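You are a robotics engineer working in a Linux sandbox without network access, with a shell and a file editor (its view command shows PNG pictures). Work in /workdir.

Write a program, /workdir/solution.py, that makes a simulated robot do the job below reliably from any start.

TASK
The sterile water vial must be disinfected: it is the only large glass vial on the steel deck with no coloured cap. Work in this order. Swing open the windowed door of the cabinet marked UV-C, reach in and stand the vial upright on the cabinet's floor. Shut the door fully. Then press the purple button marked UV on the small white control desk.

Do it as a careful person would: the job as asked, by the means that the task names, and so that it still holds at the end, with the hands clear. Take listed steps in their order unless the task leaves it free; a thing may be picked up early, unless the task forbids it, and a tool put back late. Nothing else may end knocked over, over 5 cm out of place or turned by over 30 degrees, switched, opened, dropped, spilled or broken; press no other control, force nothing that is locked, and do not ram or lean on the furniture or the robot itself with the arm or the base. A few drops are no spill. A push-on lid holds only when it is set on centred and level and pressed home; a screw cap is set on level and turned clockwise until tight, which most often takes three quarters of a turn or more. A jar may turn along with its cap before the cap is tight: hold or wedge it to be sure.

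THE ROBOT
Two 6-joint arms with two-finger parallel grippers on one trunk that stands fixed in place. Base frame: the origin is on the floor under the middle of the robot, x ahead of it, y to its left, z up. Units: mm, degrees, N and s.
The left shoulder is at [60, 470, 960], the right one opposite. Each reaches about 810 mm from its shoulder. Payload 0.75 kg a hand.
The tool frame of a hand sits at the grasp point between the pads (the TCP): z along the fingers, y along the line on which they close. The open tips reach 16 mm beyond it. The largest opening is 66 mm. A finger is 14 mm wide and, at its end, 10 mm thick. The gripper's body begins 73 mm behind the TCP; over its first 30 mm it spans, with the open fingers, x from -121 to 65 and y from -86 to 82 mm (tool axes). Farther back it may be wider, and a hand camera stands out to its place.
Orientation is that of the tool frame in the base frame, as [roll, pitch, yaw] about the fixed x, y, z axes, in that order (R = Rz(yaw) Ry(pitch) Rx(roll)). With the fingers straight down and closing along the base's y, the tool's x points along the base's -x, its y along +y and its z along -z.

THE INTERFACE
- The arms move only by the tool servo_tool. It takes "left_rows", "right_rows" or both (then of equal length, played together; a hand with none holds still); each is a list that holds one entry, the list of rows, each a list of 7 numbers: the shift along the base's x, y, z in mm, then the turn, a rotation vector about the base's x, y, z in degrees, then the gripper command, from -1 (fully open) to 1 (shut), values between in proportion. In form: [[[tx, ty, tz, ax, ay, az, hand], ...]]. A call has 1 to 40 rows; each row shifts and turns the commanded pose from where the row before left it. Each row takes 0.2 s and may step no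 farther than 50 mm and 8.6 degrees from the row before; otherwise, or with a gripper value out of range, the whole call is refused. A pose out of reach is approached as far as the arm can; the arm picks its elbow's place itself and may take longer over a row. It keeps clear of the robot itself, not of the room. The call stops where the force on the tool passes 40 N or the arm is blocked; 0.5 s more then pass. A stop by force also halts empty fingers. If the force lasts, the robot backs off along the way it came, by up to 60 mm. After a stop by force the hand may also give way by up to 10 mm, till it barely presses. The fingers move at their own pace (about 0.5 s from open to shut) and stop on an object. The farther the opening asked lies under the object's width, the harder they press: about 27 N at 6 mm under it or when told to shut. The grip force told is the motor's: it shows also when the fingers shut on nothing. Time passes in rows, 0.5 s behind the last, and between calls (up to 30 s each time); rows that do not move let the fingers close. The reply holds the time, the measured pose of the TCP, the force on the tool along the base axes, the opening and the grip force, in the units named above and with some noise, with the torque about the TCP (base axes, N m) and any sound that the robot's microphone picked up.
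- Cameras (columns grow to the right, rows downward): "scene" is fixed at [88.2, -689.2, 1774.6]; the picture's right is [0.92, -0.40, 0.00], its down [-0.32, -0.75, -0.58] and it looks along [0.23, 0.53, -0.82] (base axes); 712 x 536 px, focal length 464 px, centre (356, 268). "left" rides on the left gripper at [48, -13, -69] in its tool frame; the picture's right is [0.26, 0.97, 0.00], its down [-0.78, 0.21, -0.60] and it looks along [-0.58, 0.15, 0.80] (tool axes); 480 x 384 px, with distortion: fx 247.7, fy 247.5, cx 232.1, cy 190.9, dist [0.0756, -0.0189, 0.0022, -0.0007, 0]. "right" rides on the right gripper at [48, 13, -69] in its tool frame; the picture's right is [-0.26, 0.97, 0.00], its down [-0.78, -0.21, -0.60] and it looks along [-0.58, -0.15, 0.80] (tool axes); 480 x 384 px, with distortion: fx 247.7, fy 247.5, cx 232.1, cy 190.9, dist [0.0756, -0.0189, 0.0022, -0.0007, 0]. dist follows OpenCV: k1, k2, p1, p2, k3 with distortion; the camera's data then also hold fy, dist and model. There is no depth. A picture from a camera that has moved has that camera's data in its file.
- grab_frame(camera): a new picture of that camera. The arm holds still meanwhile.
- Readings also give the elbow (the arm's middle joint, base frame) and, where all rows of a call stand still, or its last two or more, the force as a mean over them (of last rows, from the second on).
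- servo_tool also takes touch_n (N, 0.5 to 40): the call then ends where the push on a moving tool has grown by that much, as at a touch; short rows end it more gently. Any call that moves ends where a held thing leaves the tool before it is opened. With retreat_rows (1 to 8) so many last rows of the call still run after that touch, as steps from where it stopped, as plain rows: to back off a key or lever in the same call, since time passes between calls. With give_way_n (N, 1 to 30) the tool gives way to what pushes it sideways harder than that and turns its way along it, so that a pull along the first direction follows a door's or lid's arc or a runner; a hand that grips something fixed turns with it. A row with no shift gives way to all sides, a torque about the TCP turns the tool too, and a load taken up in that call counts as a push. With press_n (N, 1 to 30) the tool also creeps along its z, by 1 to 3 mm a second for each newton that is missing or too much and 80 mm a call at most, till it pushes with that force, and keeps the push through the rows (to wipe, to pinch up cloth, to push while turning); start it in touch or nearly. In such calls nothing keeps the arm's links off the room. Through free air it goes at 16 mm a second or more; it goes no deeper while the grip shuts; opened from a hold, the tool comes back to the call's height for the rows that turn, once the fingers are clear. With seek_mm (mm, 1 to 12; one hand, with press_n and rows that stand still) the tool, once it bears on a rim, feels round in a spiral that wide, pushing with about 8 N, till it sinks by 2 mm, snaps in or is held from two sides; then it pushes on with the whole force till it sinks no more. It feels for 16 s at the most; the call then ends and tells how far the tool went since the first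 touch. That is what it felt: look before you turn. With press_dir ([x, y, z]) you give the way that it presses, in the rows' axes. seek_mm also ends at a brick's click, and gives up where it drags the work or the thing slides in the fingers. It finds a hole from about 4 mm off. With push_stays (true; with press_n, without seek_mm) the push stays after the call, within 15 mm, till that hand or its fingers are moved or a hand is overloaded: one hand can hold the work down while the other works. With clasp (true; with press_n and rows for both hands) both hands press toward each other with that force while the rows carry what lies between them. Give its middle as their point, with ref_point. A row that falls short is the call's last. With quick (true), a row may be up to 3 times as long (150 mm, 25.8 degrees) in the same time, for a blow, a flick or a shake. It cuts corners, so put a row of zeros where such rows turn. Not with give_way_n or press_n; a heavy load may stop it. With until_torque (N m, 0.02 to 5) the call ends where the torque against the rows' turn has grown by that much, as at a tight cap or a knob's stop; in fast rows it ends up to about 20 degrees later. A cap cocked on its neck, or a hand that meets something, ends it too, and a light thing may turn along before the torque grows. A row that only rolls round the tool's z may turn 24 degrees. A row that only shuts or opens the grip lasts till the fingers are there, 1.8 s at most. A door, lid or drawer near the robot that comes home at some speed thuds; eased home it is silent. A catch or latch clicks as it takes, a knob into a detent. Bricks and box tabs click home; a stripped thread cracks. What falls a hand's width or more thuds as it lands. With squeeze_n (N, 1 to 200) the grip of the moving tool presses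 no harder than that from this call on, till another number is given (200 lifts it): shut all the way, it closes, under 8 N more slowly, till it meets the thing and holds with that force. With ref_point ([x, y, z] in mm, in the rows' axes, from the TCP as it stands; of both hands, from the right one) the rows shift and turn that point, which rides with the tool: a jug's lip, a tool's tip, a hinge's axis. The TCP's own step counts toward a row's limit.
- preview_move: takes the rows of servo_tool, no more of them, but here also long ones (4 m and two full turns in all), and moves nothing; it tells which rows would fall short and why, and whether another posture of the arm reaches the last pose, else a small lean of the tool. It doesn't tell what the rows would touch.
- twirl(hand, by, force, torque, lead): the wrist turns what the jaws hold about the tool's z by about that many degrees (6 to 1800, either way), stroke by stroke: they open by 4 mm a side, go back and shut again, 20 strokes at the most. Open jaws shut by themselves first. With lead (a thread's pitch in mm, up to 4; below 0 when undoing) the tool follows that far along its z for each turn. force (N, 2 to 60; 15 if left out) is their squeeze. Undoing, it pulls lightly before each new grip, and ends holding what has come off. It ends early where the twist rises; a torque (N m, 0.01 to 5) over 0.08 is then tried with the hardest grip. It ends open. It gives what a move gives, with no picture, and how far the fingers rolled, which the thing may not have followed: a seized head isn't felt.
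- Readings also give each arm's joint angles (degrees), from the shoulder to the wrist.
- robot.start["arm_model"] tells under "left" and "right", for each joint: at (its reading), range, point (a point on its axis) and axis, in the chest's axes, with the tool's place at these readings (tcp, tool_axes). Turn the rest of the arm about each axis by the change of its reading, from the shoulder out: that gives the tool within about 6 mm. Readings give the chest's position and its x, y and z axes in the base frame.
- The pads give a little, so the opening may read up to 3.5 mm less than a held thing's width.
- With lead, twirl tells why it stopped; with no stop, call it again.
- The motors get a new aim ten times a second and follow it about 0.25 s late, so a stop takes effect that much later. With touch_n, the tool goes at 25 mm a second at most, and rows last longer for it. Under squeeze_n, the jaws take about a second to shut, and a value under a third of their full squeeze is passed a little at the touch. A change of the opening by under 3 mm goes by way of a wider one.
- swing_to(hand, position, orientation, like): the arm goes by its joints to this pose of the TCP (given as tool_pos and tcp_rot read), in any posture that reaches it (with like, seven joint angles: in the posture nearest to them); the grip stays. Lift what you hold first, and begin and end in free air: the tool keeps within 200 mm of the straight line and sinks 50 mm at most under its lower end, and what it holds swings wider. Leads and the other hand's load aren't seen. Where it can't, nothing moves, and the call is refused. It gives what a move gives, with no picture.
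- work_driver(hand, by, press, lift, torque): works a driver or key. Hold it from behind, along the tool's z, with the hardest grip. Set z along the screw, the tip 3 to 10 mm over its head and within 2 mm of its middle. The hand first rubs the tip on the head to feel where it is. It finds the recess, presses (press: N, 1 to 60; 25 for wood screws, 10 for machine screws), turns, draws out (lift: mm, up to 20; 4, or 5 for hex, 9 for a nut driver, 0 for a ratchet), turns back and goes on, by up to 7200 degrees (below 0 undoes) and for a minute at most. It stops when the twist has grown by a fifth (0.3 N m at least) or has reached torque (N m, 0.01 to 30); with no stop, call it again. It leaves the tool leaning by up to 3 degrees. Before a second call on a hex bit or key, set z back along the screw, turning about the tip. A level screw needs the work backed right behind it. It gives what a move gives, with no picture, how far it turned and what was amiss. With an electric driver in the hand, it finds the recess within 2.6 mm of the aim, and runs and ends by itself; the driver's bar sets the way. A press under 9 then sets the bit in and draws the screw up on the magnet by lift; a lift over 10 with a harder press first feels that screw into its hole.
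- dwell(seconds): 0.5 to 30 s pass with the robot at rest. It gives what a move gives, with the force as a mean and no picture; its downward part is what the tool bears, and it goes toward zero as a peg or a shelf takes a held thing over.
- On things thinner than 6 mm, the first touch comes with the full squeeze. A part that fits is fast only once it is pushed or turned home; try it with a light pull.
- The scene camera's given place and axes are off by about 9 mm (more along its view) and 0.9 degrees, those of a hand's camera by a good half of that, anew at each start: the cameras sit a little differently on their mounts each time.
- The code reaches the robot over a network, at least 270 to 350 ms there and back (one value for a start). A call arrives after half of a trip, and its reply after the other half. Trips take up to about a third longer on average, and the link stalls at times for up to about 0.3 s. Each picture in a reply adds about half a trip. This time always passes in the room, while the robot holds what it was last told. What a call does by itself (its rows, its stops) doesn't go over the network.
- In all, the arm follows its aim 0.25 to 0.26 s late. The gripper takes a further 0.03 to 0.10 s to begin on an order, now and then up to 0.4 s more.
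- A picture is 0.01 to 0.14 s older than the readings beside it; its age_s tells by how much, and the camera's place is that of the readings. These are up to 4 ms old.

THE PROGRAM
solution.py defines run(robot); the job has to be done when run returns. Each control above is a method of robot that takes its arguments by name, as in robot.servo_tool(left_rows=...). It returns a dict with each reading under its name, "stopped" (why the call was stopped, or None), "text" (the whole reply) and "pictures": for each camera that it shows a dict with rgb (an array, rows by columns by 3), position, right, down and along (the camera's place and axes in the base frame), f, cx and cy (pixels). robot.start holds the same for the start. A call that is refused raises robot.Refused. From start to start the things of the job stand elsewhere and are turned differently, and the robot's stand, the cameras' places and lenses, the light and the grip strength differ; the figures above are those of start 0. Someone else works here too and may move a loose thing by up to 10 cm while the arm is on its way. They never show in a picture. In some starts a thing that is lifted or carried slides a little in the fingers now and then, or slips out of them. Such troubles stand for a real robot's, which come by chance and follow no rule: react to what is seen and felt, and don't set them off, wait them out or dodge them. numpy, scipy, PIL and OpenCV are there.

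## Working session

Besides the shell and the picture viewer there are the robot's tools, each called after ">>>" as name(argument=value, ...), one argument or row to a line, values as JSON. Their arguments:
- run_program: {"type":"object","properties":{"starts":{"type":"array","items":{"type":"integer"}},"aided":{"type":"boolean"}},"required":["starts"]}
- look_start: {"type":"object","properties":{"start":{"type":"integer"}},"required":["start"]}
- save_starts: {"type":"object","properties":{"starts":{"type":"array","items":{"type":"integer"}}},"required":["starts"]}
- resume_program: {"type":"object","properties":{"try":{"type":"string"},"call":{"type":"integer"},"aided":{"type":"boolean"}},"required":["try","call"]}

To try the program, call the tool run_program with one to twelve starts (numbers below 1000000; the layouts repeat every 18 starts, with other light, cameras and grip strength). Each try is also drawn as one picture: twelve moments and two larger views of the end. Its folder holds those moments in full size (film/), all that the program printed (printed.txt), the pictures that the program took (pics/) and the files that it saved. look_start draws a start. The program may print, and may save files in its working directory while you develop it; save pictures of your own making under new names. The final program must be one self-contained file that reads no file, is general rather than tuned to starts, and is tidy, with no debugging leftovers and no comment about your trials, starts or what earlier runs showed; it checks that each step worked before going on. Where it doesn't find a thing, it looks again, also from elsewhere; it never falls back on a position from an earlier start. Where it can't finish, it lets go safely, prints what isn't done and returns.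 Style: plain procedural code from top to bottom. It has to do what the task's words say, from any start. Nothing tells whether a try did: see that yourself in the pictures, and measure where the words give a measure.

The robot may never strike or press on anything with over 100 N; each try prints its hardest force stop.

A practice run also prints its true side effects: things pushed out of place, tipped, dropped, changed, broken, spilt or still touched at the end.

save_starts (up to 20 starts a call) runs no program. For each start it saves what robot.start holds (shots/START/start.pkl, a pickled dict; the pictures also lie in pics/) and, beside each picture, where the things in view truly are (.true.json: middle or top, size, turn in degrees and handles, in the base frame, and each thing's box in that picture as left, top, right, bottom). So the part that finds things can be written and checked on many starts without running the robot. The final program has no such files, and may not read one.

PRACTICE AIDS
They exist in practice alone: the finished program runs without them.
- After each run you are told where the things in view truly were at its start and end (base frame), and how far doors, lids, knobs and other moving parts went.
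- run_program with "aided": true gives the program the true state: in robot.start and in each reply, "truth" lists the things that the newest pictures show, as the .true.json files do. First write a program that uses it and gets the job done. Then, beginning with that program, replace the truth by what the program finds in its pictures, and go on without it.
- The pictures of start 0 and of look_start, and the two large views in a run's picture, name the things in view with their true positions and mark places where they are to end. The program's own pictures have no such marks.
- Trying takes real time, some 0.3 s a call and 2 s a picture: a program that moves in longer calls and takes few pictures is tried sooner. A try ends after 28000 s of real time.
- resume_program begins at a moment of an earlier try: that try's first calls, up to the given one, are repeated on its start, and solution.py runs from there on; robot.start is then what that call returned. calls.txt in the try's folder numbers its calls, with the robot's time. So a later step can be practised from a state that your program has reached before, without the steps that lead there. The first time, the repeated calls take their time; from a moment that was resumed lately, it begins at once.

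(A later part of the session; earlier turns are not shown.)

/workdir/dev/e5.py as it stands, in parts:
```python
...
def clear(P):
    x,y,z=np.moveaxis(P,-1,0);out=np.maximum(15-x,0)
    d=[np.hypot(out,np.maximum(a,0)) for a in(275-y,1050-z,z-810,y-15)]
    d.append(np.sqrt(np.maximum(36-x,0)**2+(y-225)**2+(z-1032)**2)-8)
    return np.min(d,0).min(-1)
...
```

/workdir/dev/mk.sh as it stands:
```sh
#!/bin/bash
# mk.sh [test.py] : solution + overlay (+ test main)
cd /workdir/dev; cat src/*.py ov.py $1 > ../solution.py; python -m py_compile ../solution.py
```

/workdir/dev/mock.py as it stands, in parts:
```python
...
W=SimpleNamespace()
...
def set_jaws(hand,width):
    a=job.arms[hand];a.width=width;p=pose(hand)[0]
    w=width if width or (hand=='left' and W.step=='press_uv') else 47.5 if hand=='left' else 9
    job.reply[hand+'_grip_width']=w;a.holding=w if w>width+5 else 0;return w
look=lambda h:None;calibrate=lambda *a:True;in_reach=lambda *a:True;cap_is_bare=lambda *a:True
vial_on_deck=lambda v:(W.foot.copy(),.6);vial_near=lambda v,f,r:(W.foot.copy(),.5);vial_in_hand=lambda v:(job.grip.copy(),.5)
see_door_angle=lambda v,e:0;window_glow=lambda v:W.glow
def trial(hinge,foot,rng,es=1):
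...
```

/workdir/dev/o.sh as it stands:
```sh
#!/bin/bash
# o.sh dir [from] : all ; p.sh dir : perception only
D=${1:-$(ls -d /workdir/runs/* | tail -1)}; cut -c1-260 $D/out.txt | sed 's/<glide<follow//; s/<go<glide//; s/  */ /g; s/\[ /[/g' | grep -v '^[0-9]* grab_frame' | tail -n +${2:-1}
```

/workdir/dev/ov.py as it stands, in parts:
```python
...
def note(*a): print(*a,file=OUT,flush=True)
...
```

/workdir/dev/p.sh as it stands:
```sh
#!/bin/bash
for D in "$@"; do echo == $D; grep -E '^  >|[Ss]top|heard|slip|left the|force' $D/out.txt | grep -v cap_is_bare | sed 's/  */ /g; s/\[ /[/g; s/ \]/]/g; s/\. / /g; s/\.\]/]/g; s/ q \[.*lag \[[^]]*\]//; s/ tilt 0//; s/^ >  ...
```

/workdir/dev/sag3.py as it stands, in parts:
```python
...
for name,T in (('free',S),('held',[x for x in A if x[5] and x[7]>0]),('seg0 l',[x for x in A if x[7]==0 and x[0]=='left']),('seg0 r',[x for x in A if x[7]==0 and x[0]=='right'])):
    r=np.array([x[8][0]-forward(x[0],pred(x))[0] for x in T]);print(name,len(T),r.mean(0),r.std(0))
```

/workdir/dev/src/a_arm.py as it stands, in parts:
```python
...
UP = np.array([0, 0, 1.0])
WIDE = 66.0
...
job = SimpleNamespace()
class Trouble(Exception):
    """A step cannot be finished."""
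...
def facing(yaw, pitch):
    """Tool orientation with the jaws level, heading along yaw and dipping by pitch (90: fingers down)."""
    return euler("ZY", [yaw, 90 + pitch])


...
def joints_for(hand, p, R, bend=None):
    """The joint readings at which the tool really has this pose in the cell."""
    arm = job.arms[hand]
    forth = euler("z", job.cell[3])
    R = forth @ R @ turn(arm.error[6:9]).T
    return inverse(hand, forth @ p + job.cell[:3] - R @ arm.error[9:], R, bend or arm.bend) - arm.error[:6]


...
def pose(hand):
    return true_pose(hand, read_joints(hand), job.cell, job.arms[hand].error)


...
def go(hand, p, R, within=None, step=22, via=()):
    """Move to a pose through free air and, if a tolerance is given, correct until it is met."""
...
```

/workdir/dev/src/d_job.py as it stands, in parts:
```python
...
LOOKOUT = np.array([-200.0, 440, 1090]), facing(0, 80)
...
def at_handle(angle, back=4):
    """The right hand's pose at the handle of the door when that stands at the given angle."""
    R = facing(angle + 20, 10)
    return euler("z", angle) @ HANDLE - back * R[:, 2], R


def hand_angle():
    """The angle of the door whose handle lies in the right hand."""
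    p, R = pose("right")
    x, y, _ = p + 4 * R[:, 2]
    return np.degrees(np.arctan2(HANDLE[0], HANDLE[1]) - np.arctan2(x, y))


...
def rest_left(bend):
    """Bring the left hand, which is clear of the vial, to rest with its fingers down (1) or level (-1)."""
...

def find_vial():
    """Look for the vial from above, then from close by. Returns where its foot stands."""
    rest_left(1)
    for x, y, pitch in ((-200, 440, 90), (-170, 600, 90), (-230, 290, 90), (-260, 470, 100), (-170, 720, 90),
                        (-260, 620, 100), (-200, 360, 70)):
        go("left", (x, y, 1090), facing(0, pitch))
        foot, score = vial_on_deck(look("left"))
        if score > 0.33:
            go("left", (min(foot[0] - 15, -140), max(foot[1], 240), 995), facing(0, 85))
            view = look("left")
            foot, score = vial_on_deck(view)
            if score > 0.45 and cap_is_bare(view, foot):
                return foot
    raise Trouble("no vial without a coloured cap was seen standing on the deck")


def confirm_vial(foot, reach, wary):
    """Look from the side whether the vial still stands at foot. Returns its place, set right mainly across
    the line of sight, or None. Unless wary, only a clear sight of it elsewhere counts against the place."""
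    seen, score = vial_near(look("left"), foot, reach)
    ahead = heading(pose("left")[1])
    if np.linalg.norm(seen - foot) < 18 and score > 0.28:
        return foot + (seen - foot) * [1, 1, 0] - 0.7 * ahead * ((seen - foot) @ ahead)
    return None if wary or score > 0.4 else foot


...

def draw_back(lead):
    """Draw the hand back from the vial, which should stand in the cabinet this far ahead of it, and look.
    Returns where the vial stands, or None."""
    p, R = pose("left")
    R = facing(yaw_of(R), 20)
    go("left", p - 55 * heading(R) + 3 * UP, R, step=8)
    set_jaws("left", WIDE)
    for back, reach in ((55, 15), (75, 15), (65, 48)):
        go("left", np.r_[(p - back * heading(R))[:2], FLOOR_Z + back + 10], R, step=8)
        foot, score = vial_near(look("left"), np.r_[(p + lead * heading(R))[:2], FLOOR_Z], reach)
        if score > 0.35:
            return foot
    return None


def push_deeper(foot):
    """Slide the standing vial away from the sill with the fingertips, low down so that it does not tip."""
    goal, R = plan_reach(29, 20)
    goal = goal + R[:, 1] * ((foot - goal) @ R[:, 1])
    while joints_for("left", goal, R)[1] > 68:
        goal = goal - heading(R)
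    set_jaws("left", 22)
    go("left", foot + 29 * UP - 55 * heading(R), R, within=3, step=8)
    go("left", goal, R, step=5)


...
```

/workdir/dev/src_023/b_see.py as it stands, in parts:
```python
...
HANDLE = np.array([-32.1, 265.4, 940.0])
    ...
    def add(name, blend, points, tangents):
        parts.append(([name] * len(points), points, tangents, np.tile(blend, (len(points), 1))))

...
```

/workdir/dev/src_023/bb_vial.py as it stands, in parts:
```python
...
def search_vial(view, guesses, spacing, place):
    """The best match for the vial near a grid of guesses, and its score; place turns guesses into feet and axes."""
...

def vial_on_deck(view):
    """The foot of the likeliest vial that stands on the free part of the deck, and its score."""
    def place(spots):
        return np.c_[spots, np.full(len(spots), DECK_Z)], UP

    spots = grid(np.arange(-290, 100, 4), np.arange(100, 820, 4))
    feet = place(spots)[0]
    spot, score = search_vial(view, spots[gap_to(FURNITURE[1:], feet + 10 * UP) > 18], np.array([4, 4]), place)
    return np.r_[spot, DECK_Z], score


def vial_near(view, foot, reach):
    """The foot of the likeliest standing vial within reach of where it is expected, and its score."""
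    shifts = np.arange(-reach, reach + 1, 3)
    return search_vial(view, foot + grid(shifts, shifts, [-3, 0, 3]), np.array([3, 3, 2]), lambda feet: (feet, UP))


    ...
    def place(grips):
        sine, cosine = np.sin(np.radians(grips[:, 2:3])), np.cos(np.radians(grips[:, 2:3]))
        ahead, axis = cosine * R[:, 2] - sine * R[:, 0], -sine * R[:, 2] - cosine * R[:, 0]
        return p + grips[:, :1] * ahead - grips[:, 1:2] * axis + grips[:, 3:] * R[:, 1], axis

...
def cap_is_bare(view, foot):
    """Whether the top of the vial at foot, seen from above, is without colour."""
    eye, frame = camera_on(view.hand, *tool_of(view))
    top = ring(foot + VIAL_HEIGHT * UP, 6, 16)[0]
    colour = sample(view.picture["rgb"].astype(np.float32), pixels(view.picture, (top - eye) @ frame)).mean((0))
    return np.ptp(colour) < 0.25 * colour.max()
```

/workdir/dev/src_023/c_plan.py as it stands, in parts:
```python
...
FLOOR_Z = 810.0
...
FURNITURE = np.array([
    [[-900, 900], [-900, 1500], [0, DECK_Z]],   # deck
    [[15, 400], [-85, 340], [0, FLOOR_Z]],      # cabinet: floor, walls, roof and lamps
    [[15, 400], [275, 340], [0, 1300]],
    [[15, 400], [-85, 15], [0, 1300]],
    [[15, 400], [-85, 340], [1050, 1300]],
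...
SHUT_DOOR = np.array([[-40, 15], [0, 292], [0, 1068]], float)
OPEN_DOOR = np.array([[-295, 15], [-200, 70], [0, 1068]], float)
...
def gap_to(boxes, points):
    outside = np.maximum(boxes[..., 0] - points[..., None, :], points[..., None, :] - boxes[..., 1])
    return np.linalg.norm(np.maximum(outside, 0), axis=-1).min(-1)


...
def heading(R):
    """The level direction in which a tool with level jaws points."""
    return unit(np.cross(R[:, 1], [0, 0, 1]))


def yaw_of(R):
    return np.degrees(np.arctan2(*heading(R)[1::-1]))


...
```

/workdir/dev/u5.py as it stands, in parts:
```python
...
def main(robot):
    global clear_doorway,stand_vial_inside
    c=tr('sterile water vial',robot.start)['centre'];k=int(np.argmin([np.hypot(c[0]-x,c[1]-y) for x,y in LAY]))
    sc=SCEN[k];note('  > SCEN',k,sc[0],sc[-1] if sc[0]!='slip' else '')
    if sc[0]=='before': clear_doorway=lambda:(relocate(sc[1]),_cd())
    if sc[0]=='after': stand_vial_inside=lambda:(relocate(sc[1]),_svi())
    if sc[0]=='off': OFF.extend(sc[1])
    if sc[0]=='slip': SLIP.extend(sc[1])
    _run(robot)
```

```bash
cd /workdir; dev/p.sh runs/024_* | cut -c1-1500 | sed 's/mount [lr] [^;]*;//g; s/on_deck [^;]*;on_deck/on_deck/g' | cut -c1-1150; echo; dev/o.sh runs/024_start130025 28 | cut -c1-200; dev/o.sh runs/024_start130015 | grep -B4 -A3 -i 'force\|blocked' | cut -c1-250
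```

```text
== runs/024_start130014
SCEN 0 before (-90, 275);on_deck [-46.8 576.8] 0.5=[-48 577];plan_grasp -30 20;near [-43.8 573.8 779] 0.34=[-48 577];near [-50.5 579.4 781.8] 0.36=[-48 577];near [-50.3 579.2 778.2] 0.35=[-48 577];near [-41.7 572.5 784.2] 0.29=[-48 577];RELOCATED [-90 275];on_deck [-91.6 274.8] 0.56=[-91 274];on_deck [-91.6 275.2] 0.56=[-91 274];plan_grasp 0 20;near [-94 275.2 781.8] 0.6=[-91 274];near [-94.1 275.2 781.4] 0.5=[-91 274];near [-97.7 275.2 776.6] 0.47=[-91 274];near [-85.6 273.1 784.2] 0.39=[-91 274];in_hand [-16.2 57.7 -14.4] 0.33=[-93 449 790] tilt 1;on_deck [-90 448] 0.56=[-90 448];on_deck [-89.2 448] 0.55=[-90 448];plan_grasp 0 20;near [-93.4 448 783] 0.41=[-90 448];near [-92.6 448.3 780.2] 0.27=[-90 448];on_deck [-89.6 448] 0.55=[-90 448];plan_grasp 0 20;near [-99.8 448 780.4] 0.39=[-90 448];near [-78.3 446.8 782] 0.27=[-90 448];near [-93.6 448 778.2] 0.32=[-90 448];near [-92.6 448 777.2] 0.37=[-90 448];in_hand [1.2 42.1 33.6] 0.35=[-91 450 792] tilt 1;in_hand [8.1 58.3 17.2] 0.53=[-40 186 827] tilt 14;in_hand [5.7 60.4 17.2] 0.51=[65 166 829] tilt 3;near [87.7 165.2 809.4] 0.5=[91 165 810];click;see_door_angle -0.2;window_glow 1.
== runs/024_start130015
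SCEN 1 before (-190, 255);on_deck [-215.6 438.4] 0.65=[-217 438];plan_grasp -90 20;near [-212.6 437.2 781.2] 0.45=[-217 438];near [-212.6 442.8 779.6] 0.41=[-217 438];near [-211.7 438.3 781.8] 0.46=[-217 438];near [-212 438.5 781.2] 0.4=[-217 438];RELOCATED [-190 255];on_deck [-190 253.2] 0.65=[-190 252];on_deck [-190 252.4] 0.67=[-190 252];plan_grasp -70 20;near [-187 253.9 780.4] 0.51=[-190 252];near [-181.8 246.5 780.2] 0.47=[-190 252];near [-186.8 255.1 778.2] 0.44=[-190 252];near [-186.8 255.2 777.2] 0.47=[-190 252];in_hand [3.3 57.7 18.4] 0.48=[-190 444 795];on_deck [-185.2 444] 0.65=[-187 444];on_deck [-185.2 444] 0.66=[-187 444];plan_grasp -75 20;near [-183.1 445.2 781.8] 0.53=[-187 444];near [-183 446 781.8] 0.58=[-187 444];near [-182.2 444.6 781.4] 0.46=[-187 444];near [-182.9 445.7 781.4] 0.44=[-187 444];in_hand [3.6 57.4 17.6] 0.44=[-186 444 796];in_hand [3.9 57.1 18.8] 0.54=[-44 184 835] tilt 1;in_hand [3.9 57.1 18.8] 0.55=[61 167 830] tilt 1;near [91.6 165.8 812] 0.52=[87 164 810];click;see_door_angle -0.0;window_glow 1.12;click;window_glow 2.4;
== runs/024_start130016
SCEN 2 before (-25, 322);on_deck [-104.4 486.4] 0.64=[-105 486];plan_grasp 0 20;near [-103.2 485.8] 0.44=[-105 486];near [-100.7 487.6] 0.48=[-105 486];near [-107.8 485.8 775] 0.48=[-105 486];near [-106.3 485.8 774.8] 0.52=[-105 486];RELOCATED [-25 322];on_deck [-25.2 318.4] 0.63=[-25 318];on_deck [-25.6 318.8] 0.63=[-25 318];plan_grasp -50 20;near [-22.6 320.3 778.4] 0.46=[-25 318];near [-28.6 325.5 776.8] 0.62=[-25 318];near [-28.6 324 774.8] 0.59=[-25 318];near [-24.4 321.9 777.4] 0.52=[-25 318];in_hand [9 59.5 20] 0.51=[-85 442 786] tilt 1;on_deck [-86 442.8] 0.57=[-86 442];on_deck [-85.2 442.4] 0.55=[-86 442];plan_grasp 0 20;near [-87.9 440.9 781.4] 0.36=[-86 442];near [-91.7 441.5 775.8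] 0.36=[-86 442];near [-87.1 442.1 776.4] 0.36=[-86 442];near [-87 442.1 775.4] 0.4=[-86 442];in_hand [8.1 60.7 18.4] 0.37=[-87 445 788] tilt 1;in_hand [9.9 59.8 19.6] 0.53=[-42 219 838];in_hand [9.9 59.2 18.8] 0.54=[31 202 833];near [52.5 197.8 812.4] 0.46=[59 196 810];near [90.1 188.1 808.8] 0.46=[87 188 810];click;see_door_angle -0.2;window_glow 0.98;click;window_glow 2.06;
== runs/024_start130017
SCEN 3 after (-258, 470);on_deck [-118.8 595.2] 0.69=[-118 595];on_deck [-118.8 596] 0.7=[-118 595];plan_grasp 30 20;near [-118.8 596 780.6] 0.44=[-118 595];near [-113.1 598.1 780.4] 0.42=[-118 595];near [-112.8 599.9 781.8] 0.47=[-118 595];near [-114.8 597.8 781.8] 0.43=[-118 595];RELOCATED [-258 470];on_deck [-255.6 473.2] 0.56=[-256 473];plan_grasp -115 20;near [-255.6 476.5 782] 0.53=[-256 473];near [-255.9 477.3 779.6] 0.55=[-256 473];near [-255.8 478.6 779] 0.47=[-256 473];near [-256.7 475.7 779.8] 0.46=[-256 473];in_hand [5.1 58 18.8] 0.51=[-260 473 794];in_hand [6.6 56.8 19.2] 0.55=[-42 185 836] tilt 1;in_hand [6.3 57.1 18.8] 0.54=[62 166 832] tilt 1;near [82.8 162.8 813] 0.47=[88 161 810];click;see_door_angle 0.2;window_glow 1.05;click;window_glow 2.07;
== runs/024_start130018
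SCEN 4 slip ;on_deck [-47.6 526.4] 0.54=[-48 526];on_deck [-47.2 525.6] 0.53=[-48 526];plan_grasp 0 20;near [-49.3 525.6 781.8] 0.43=[-48 526];near [-48.4 525.6 779.2] 0.41=[-48 526];near [-49.8 525.6 777.8] 0.48=[-48 526];near [-41.4 528.6 783] 0.32=[-48 526];in_hand [6.3 60.7 18.4] 0.32=[-50 530 790] tilt 1;FAKE SLIP 8 19;in_hand [5.1 79 17.6] 0.45=[-47 222 815];on_deck [-82 667.2] 0.24=[-97 253];on_deck [-97.2 253.2] 0.63=[-97 253];
== runs/024_start130019
SCEN 5 slip ;on_deck [-154 615.2] 0.67=[-157 616];on_deck [-154 616] 0.67=[-157 616];plan_grasp 45 20;near [-157 616 782.2] 0.49=[-157 616];near [-158.9 613.1 781.4] 0.42=[-157 616];near [-157.7 615 781.2] 0.44=[-157 616];near [-157.1 614.7 780.6] 0.37=[-157 616];in_hand [7.5 57.4 19.6] 0.47=[-158 618 795];FAKE SLIP 3 6;on_deck [-81.2 667.2] 0.24=[-48 185];on_deck [-47.2 185.2] 0.64=[-48 185];plan_grasp 0 20;near [-51.7 185.8 782.4] 0.63=[-48 185];near [-51.5 185.8] 0.52=[-48 185];near [-53 185.8 777] 0.53=[-48 185];near [-50.2 186.1 777.6] 0.47=[-48 185];in_hand [9 59.8 18.4] 0.44=[-49 187 783] tilt 2;in_hand [5.1 61.9 16] 0.51=[-42 182 836];in_hand [11.4 58 18.4] 0.45=[62 167 829] tilt 1;near [82.1 163.3 808.4] 0.47=[88 162 810];click;see_door_angle -0.0;window_glow 0.89;click;window_glow 2.17;
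== runs/024_start130020
SCEN 6 slip ;on_deck [-87.2 536] 0.57=[-87 537];on_deck [-87.6 536] 0.57=[-87 537];plan_grasp 15 20;near [-90.9 537.2 783.6] 0.38=[-87 537];near [-78.2 539.5 786.2] 0.38=[-87 537];near [-88.8 537.5 783] 0.35=[-87 537];near [-90.9 536 780.2] 0.39=[-87 537];in_hand [0.9 55.9 18.4] 0.43=[-89 539 793] tilt 1;in_hand [2.7 54.1 17.6] 0.56=[-44 185 835];FAKE SLIP 2 12;near [43.4 183.3 814.8] -0.0=[-29 175 774] tilt 79;near [51.5 157.5 812.4] -0.02=[-29 175 774] tilt 79;near [39.8 195.6 812.4] 0.2=[-29 175 774] tilt 79;on_deck [-81.2 670] 0.25=[-29 175 774] tilt 79;on_deck [-230 445.6] 0.25=[-29 175 774] tilt 79;on_deck [-232.8 690.8] 0.26=[-29 175 774] tilt 79;on_deck [-135.2 366.4] 0.23=[-29 175 774] tilt 79;
== runs/024_start130021
SCEN 7 slip ;on_deck [-76.4 422.4] 0.55=[-76 422];on_deck [-77.2 422.4] 0.54=[-76 422];plan_grasp 0 20;near [-76.6 422.7 781.8] 0.42=[-76 422];near [-76.7 422.7 781.8] 0.38=[-76 422];near [-78.7 422.7 779.4] 0.41=[-76 422];near [-77.5 422.7 778.8] 0.5=[-76 422];in_hand [6.6 69.4 17.6] 0.38=[-77 423];in_hand [6 65.8 16.8] 0.51=[-47 185 836] tilt 1;FAKE SLIP 5 12;near [44.9 187.1 810] 0.16=[-47 167 770] tilt 88;near [50.9 177.4 814.8] -0.01=[-47 167 770] tilt 88;near [29.9 185.2 813.6] 0.19=[-47 167 770] tilt 88;on_deck [-84.4 661.6] 0.23=[-47 167 770] tilt 88;on_deck [-227.2 440.4] 0.26=[-47 167 770] tilt 88;on_deck [-231.2 682.8] 0.27=[-47 167 770] tilt 88;on_deck [-78.8 191.2] 0.25=[-47 167 770] tilt 88;
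== runs/024_start130022
SCEN 8 slip ;on_deck [-195.2 410.8] 0.6=[-197 410];on_deck [-195.2 411.6] 0.61=[-197 410];plan_grasp -75 20;near [-194.6 412.8 783.8] 0.51=[-197 410];near [-195 413.6 783.6] 0.57=[-197 410];near [-196.8 418.2 777.2] 0.47=[-197 410];near [-195.7 415.1 779.4] 0.44=[-197 410];in_hand [7.5 58 18] 0.42=[-201 410 793];in_hand [7.2 57.4 17.6] 0.55=[-41 184 838];FAKE SLIP 7 12;near [60.3 161.4 807.8] 0.35=[25 174 810];near [112.5 152.8 810] 0.48=[116 153 810];click;see_door_angle -0.0;window_glow 1.05;click;window_glow 2.19;
== runs/024_start130023
SCEN 9 off [(60, -40), (-20, 25)];on_deck [-118.8 570.4] 0.58=[-122 571];on_deck [-118.8 570.4] 0.57=[-122 571];FAKE OFFSET (60, -40);plan_grasp 0 20;near [-118.2 572.4 781.2] 0.45=[-122 571];on_deck [-119.2 570.8] 0.61=[-122 571];FAKE OFFSET (-20, 25);plan_grasp 10 20;near [-124.5 571.8 784.6] 0.48=[-122 571];on_deck [-119.2 570.4] 0.61=[-122 571];plan_grasp 0 20;near [-124 571.9 784.2] 0.47=[-122 571];near [-123.6 571.9 782.8] 0.32=[-122 571];near [-114.3 574 783.6] 0.33=[-122 571];near [-119.1 571.9 782.2] 0.36=[-122 571];in_hand [3.6 55.9 18] 0.38=[-123 574 793] tilt 1;in_hand [3.6 55.9 18] 0.52=[-46 218 837] tilt 1;in_hand [3.9 55.9 18.4] 0.53=[30 203 828] tilt 1;near [54 199.8 810.4] 0.41=[55 199 810];near [80 188.9 810.6] 0.51=[81 188 810];click;see_door_angle -0.0;window_glow 1.05;click;window_glow 2.36;
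== runs/024_start130025
SCEN 11 slip ;on_deck [-195.6 398] 0.66=[-197 397];FAKE SLIP 7 26;see_door_angle 78.36;see_door_angle 91.36;see_door_angle 80.56;
== runs/024_start130027
SCEN 13 after (-120, 255);on_deck [-132.8 409.2] 0.65=[-134 409];on_deck [-132 409.6] 0.64=[-134 409];plan_grasp -35 20;near [-133.5 410.2 781.6] 0.49=[-134 409];near [-134.1 411.1] 0.51=[-134 409];near [-134.7 412 778.4] 0.44=[-134 409];near [-133.3 411 777.8] 0.4=[-134 409];RELOCATED [-120 255];on_deck [-118 247.6] 0.34=[-119 251];

 > cap_is_bare 1.0
25 52 clear_doorway<rest_left<go l [-202.5 438.2 1090.9] [-0.6 80. -0.1] F [0 -3 -9] w 65.9 0.0 q [48 0 86 -6 86 46] lag [-1 -1 2] 
26 53 open_door<take_handle<set_jaws r [-220.5 96.6 1030.9] [29.9 29.8 0.2] F [5 7 -1] w 44.0 0.0 q [65 -11 128 102 -31 -84] lag [1 1 -2] 
27 56 open_door<take_handle<go r [-85.8 245.6 950.7] [20. 10. -0.] F [-8 -16 4] w 44.0 0.2 q [63 36 91 64 -47 -45] lag [1 1 -2] 
28 58 open_door<take_handle<go r [-56.3 257.3 944.9] [20. 10. -0.2] F [-10 -16 3] w 44.0 0.0 q [60 41 84 64 -44 -48] lag [-1 1 -2] 
29 60 open_door<take_handle<go r [-35.7 263.4 941.1] [20.1 10. -0.1] F [-11 -17 3] w 44.0 0.1 q [59 44 78 65 -42 -50] lag [0 0 -2] 
30 61 open_door<take_handle<set_jaws r [-36.2 265.1 940.8] [20.2 10.1 -0.1] F [-11 -15 4] w 9.6 27.5 q [59 44 78 65 -42 -50] lag [0 1 -3] 
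31 63 open_door<swing_door<glide r [-60.2 260.5 940.7] [25.2 10. 0. ] F [11 18 -6] w 9.6 27.1 q [59 40 87 56 -40 -41] lag [0 0 0] 
 > FAKE SLIP 7 26
32 69 open_door<swing_door<glide r [-267.6 9.9 939.8] [100.1 10.2 0.2] F [-11 0 5] w 0.0 21.7 q [12 12 141 -95 -81 29] lag [0 0 0] 
33 71 open_door<swing_door<take_handle r [-267.4 9.9 939.8] [100.1 10.2 0.2] F [-2 -1 0] w 43.9 0.0 q [12 12 141 -95 -81 29] lag [0 0 0] 
34 73 open_door<swing_door<take_handle r [-257.1 -44.3 953.8] [100.2 10.3 0.1] F [-4 2 -9] w 43.9 0.0 q [0 10 139 -106 -87 32] lag [0 0 0] 
 > see_door_angle 78.36
36 75 open_door<swing_door<take_handle r [-262.9 -2.8 938.1] [98.5 10. 0.3] F [7 -2 5] w 43.9 0.1 q [9 13 141 -96 -81 28] lag [1 0 -3] 
37 76 open_door<swing_door<take_handle r [-262.5 -2. 946.8] [97.9 9.9 -0.3] F [12 0 -8] w 43.9 0.1 q [9 11 142 -95 -81 29] lag [1 0 3] 
38 78 open_door<swing_door<take_handle r [-265. 18.3 938.2] [98.8 10.4 0.2] F [-10 -4 6] w 43.9 0.1 q [13 13 141 -92 -79 29] lag [1 0 0] 
39 79 open_door<swing_door<take_handle r [-265.8 18.9 942.7] [98. 9.8 -0.2] F [12 2 -9] w 43.9 0.1 q [14 12 141 -91 -79 28] lag [0 0 3] 
40 81 open_door<swing_door<take_handle r [-266.3 18.8 942.8] [98. 9.8 -0.3] F [10 2 -9] w 0.0 21.0 q [14 12 142 -91 -79 28] lag [0 -1 1] 
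41 83 open_door<swing_door<take_handle r [-266.3 18.8 942.9] [98. 9.8 -0.3] F [0 1 0] w 43.7 0.1 q [14 12 142 -91 -79 28] lag [0 -1 1] 
42 85 open_door<swing_door<take_handle r [-258.8 -38.3 951.5] [98.8 9.7 0.1] F [-4 3 -9] w 43.7 0.0 q [1 10 141 -103 -86 30] lag [0 -1 1] 
 > see_door_angle 91.36
44 87 open_door<swing_door<take_handle r [-255.2 -60.6 943.1] [111.2 10.3 0.5] F [-12 2 4] w 43.7 0.0 q [-1 17 131 -116 -93 31] lag [1 1 0] 
45 89 open_door<swing_door<take_handle r [-262.4 -41.2 939.7] [111.4 10. -0.4] F [11 -2 -4] w 43.7 0.0 q [2 17 133 -113 -91 30] lag [0 1 1] 
46 91 open_door<swing_door<take_handle r [-263.3 -40.4 939.7] [111.5 10. -0.3] F [9 -2 -5] w 0.3 19.6 q [2 17 133 -113 -91 30] lag [0 0 2] 
47 93 open_door<swing_door<take_handle r [-263.4 -40.4 939.7] [111.5 10. -0.3] F [-2 -2 2] w 43.8 0.0 q [2 17 133 -113 -91 30] lag [0 0 2] 
48 95 open_door<swing_door<take_handle r [-243.3 -94.1 950.6] [111.7 9.8 0.3] F [-12 3 3] w 43.8 0.2 q [-7 18 128 -121 -98 32] lag [0 0 2] 
 > see_door_angle 80.56
50 98 open_door<swing_door<take_handle r [-262.6 -12.4 946.3] [100.2 10.2 -0.7] F [12 1 -7] w 43.8 0.1 q [7 11 140 -100 -83 29] lag [0 0 2] 
51 99 open_door<swing_door<take_handle r [-266.5 8.7 939. ] [100.5 9.7 0.2] F [2 -2 6] w 43.8 0.1 q [11 13 140 -95 -81 28] lag [0 0 0] 
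52 101 open_door<swing_door<take_handle r [-267. 9. 938.8] [100.6 9.8 0.3] F [-1 -2 4] w 0.0 21.1 q [12 13 140 -95 -81 29] lag [0 0 2] 
53 103 let_go<set_jaws l [-202.6 440.3 1099.3] [-4. 79.1 -0.8] F [3 -3 0] w 65.9 0.1 q [47 -1 85 -7 86 46] lag [2 1 2] 
54 105 let_go<set_jaws r [-266.7 9.2 937.9] [100.5 10. 0.5] F [-1 1 3] w 65.9 0.0 q [12 13 140 -95 -81 29] lag [0 0 2] 
159 368 stand_vial_inside<rest_left<sweep l [-151.7 438.8 1049.3] [0.3 9.4 0.1] F [7 -11 -2] w 65.6 0.0 q [62 -20 148 80 -64 -55] lag [-2 -3 -2] 
160 371 stand_vial_inside<rest_left<flip_wrist l [-149.8 323.8 1081.8] [-30.9 11.6 -19.6] F [-9 8 -2] w 65.6 0.0 q [57 -20 139 61 -31 -34] lag [0 -1 -2] 
161 374 stand_vial_inside<rest_left<flip_wrist l [-199.8 437.7 1092. ] [-5.9 79.1 -1. ] F [-9 6 -8] w 65.6 0.1 q [40 -20 106 -6 85 38] lag [-1 1 -3] 
162 380 shut_door<swing_door<glide r [-59.3 259.3 941.6] [25. 10.1 -0. ] F [-8 -24 4] w 9.8 22.9 q [69 53 61 78 -42 -68] lag [0 0 0] 
163 383 shut_door<swing_door<glide r [-37.2 263.4 941.5] [19.7 10.4 0.1] F [-4 -13 1] w 9.8 23.3 q [68 59 48 87 -45 -77] lag [0 0 0] stopped in row 7 (right hand): the force on the tool passed its limit at 40 N (the reading heard: click
164 385 shut_door<leave_handle<set_jaws r [-37.3 263.3 941.4] [19.7 10.3 0.4] F [0 5 0] w 43.9 0.0 q [68 59 48 87 -45 -77] lag [0 0 0] 
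165 387 shut_door<leave_handle<go r [-97.4 239.8 943.8] [20.4 10.7 -0.5] F [9 25 -7] w 43.9 0.0 q [73 48 69 81 -50 -65] lag [0 0 0] 
166 389 shut_door<leave_handle<set_jaws r [-97.6 239.6 944.1] [20.4 10.6 -0.5] F [8 20 -7] w 65.9 0.2 q [73 48 69 81 -50 -65] lag [-1 1 9] 
```

View /workdir/runs/024_start130020/film.png

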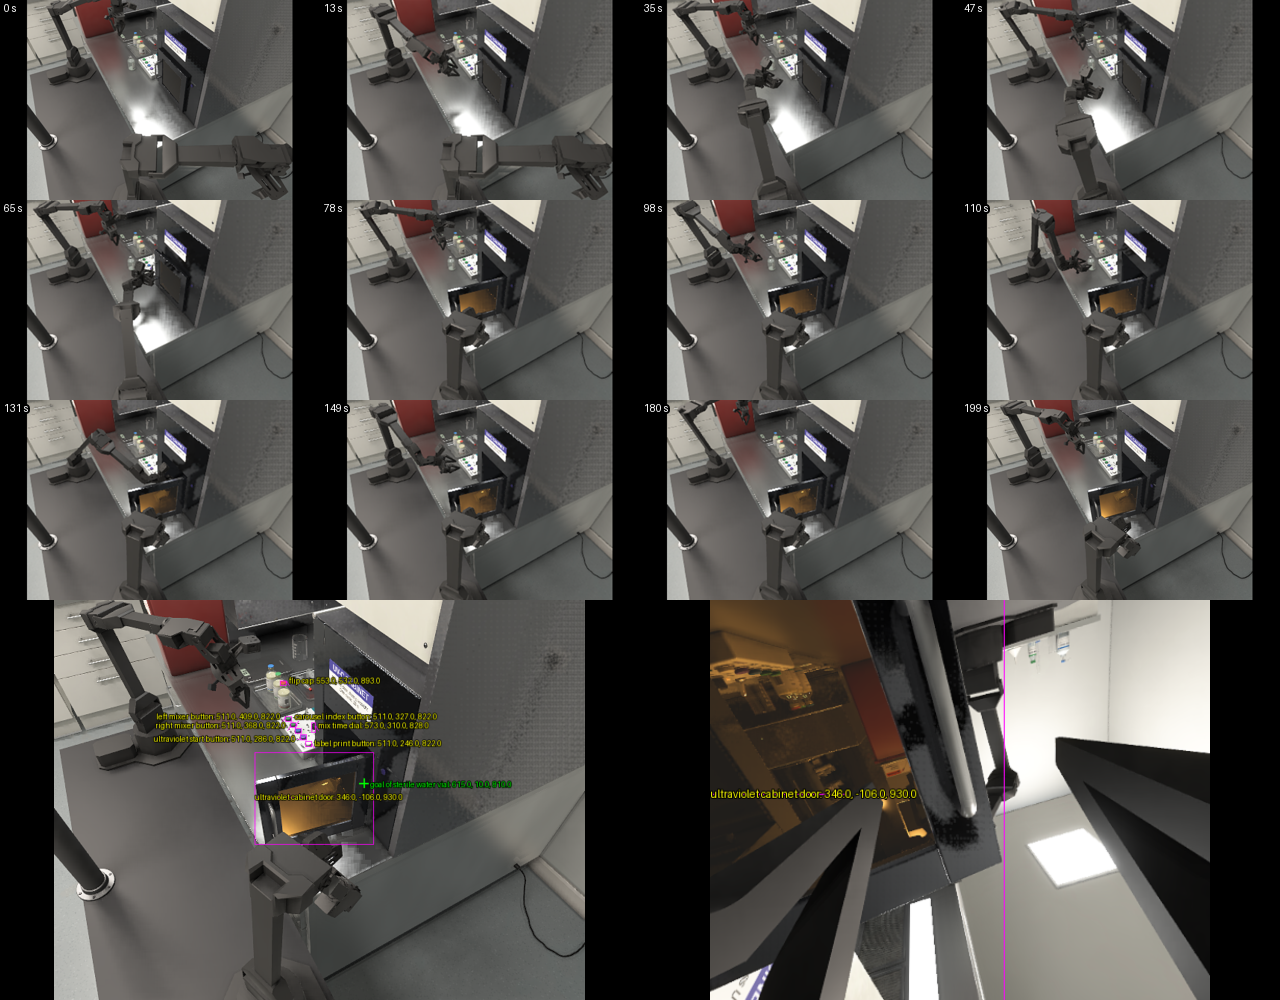

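```bash
cd /workdir/dev; python - <<'E'
p='src/d_job.py';s=open(p).read()
a=s.index('def find_vial(');b=s.index('def confirm_vial(')
s=s[:a]+'''def look_down(p, pitch, spot):
    """Look at a spot on the deck from above p, or from as near to that as the left arm reaches."""
    p = np.array(p, float)
    while joints_for("left", p, facing(0, pitch))[2] < 35 and p[1] < LOOKOUT[0][1]:
        p[1] += 10
    go("left", p, facing(np.degrees(np.arctan2(spot[1] - p[1], spot[0] - p[0] + 80)), pitch))
    return look("left")


def find_vial():
    """Look for the vial from above, then from close by. Returns where its foot stands."""
    rest_left(1)
    others = []
    for x, y, pitch in ((-200, 440, 90), (-230, 290, 90), (-170, 600, 90), (-260, 470, 100), (-170, 720, 90),
                        (-260, 620, 100), (-200, 360, 70)):
        foot, score = vial_on_deck(look_down((x, y, 1090), pitch, (x, y)), others)
        if score > 0.33:
            view = look_down((min(foot[0] - 15, -140), max(foot[1], 240), 995), 85, foot)
            foot, score = vial_on_deck(view, others)
            if score > 0.45 and cap_is_bare(view, foot):
                return foot
            if score > 0.45:
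                others.append(foot)
    raise Trouble("no vial without a coloured cap was seen standing on the deck")


'''+s[b:]
s=s.replace('''    if score > 0.33:
        job.grip +=''','''    if score > 0.4:
        job.grip +=''')
a=s.index('def draw_back(');b=s.index('def push_deeper(')
s=s[:a]+'''def draw_back(lead):
    """Draw the hand back from the vial, which should stand in the cabinet this far ahead of it, and look.
    Returns where the vial stands, or None."""
    p, R = pose("left")
    R = facing(yaw_of(R), 20)
    go("left", p - 55 * heading(R) + 3 * UP, R, step=8)
    set_jaws("left", WIDE)
    best, best_score = None, 0.33
    for back, reach in ((55, 15), (75, 15), (95, 48)):
        go("left", np.r_[(p - back * heading(R))[:2], FLOOR_Z + min(back, 75) + 10], R, step=8)
        foot, score = vial_near(look("left"), np.r_[(p + lead * heading(R))[:2], FLOOR_Z], reach)
        if score > best_score:
            best, best_score = foot, score
        if best_score > 0.42:
            break
    return best


'''+s[b:]
open(p,'w').write(s)
p='src/bb_vial.py';s=open(p).read()
s=s.replace('''def vial_on_deck(view):
    """The foot of the likeliest vial that stands on the free part of the deck, and its score."""''','''def vial_on_deck(view, others):
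    """The foot of the likeliest vial that stands on the free part of the deck, others aside, and its score."""''')
s=s.replace('''    feet = place(spots)[0]
    spot, score = search_vial(view, spots[gap_to(FURNITURE[1:], feet + 10 * UP) > 18], np.array([4, 4]), place)
''','''    taken = np.array([*FURNITURE[1:], *(np.c_[foot - 15, foot + 15] for foot in others)])
    spot, score = search_vial(view, spots[gap_to(taken, place(spots)[0] + 10 * UP) > 18], np.array([4, 4]), place)
''')
s=s.replace(".mean((0))",".mean(0)")
open(p,'w').write(s)
E
sed -i 's/vial_on_deck=lambda v:/vial_on_deck=lambda v,o:/' mock.py
cat > mock2.py <<'E'
exec(open('mock.py').read().split("if __name__")[0])
from collections import Counter
rng=np.random.default_rng(int(sys.argv[1]))
_cd=clear_doorway;_svi=stand_vial_inside
for hinge in eval(sys.argv[2]):
  for when in ('before','after'):
    c=Counter();bad=[]
    for k in range(40):
        while True:
            f=np.array([rng.uniform(-262,-10),rng.uniform(150 if when=='after' else 250,330 if k%2 else 720),780])
            if gap_to(np.array([*FURNITURE[1:],SHUT_DOOR if when=='before' else OPEN_DOOR]),f+10*UP)>28: break
        def clear_doorway():
            if when=='before': W.foot=f.copy()
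            _cd()
        def stand_vial_inside():
            if when=='after': W.foot=f.copy()
            _svi()
        r=trial(hinge,(-120,500),rng);c[r]+=1
        if r!='ok': bad.append((tuple(f[:2].round().astype(int).tolist()),r[-14:]))
    print(hinge,when,dict(c),bad,flush=True)
E
python mock2.py 1 '[(494,-135),(494,-185)]' > /tmp/a.txt & python mock2.py 2 '[(544,-235),(494,-285)]' > /tmp/b.txt; wait; cat /tmp/a.txt /tmp/b.txt
```

```text
(494, -135) before {'ok': 40} []
(494, -135) after {'ok': 40} []
(494, -185) before {'ok': 40} []
(494, -185) after {'ok': 40} []
(544, -235) before {'ok': 40} []
(544, -235) after {'ok': 40} []
(494, -285) before {'ok': 40} []
(494, -285) after {'ok': 40} []
```

```bash
cd /workdir/dev; cat >> u5.py <<'E'
FAKE=set()
_gl=glide
def glide(hand,stations,step=22,learn=True):
    if 'handle' in FAKE and hand=='right' and not learn and len(stations)>15:
        FAKE.discard('handle');_gl(hand,stations[:10],step,learn);set_jaws('right',44);go('right',*at_handle(hand_angle()+3,28),step=8);set_jaws('right',0);job.arms['right'].holding=9.6
        note('  > FAKE HANDLE');return 'fake'
    if 'button' in FAKE and step==3:
        FAKE.add(('b',len(FAKE)))
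        if len(FAKE)>3: FAKE.clear()
        return _gl(hand,[(stations[0][0]*[1,1,0]+[0,0,pose('left')[0][2]],stations[0][1])],step,learn)
    return _gl(hand,stations,step,learn)
_sd=swing_door
def swing_door(goal,step):
    if 'ajar' in FAKE and goal<=0: FAKE.discard('ajar');note('  > FAKE AJAR');goal=3
    _sd(goal,step)
E
sed -i "s/    if sc\[0\]=='off'/    if sc[0]=='fake': FAKE.add(sc[1])\n    if sc[0]=='off'/" u5.py
cat > sc1.py <<'E'
SCEN={0:('fake','handle'),1:('fake','ajar'),2:('fake','button'),3:('off',[(-45,10)]),
4:('slip',[(lambda p:p[1]<420,4,'left')]),16:('slip',[(lambda p:p[2]>885 and p[1]<260,4,'left')]),
14:('slip',[(lambda p:p[2]>872 and p[1]<260,4,'left')]),15:('slip',[(lambda p:p[0]>20 and p[1]<260,4,'left')]),
8:('slip',[(lambda p:p[0]>25 and p[1]<260,4,'left')]),10:('slip',[(lambda p:p[2]>845,5,'left'),(lambda p:p[1]<300,4,'left')]),
13:('after',(-120,255)),17:('before',(-220,240))}
E
cat u5.py sc1.py > /tmp/u.py; ./mk.sh /tmp/u.py; python -c "print([130032+k for k in (0,1,2,3,4,8,10,13,14,15,16,17)],130032%18)"
```

```text
[130032, 130033, 130034, 130035, 130036, 130040, 130042, 130045, 130046, 130047, 130048, 130049] 0
```

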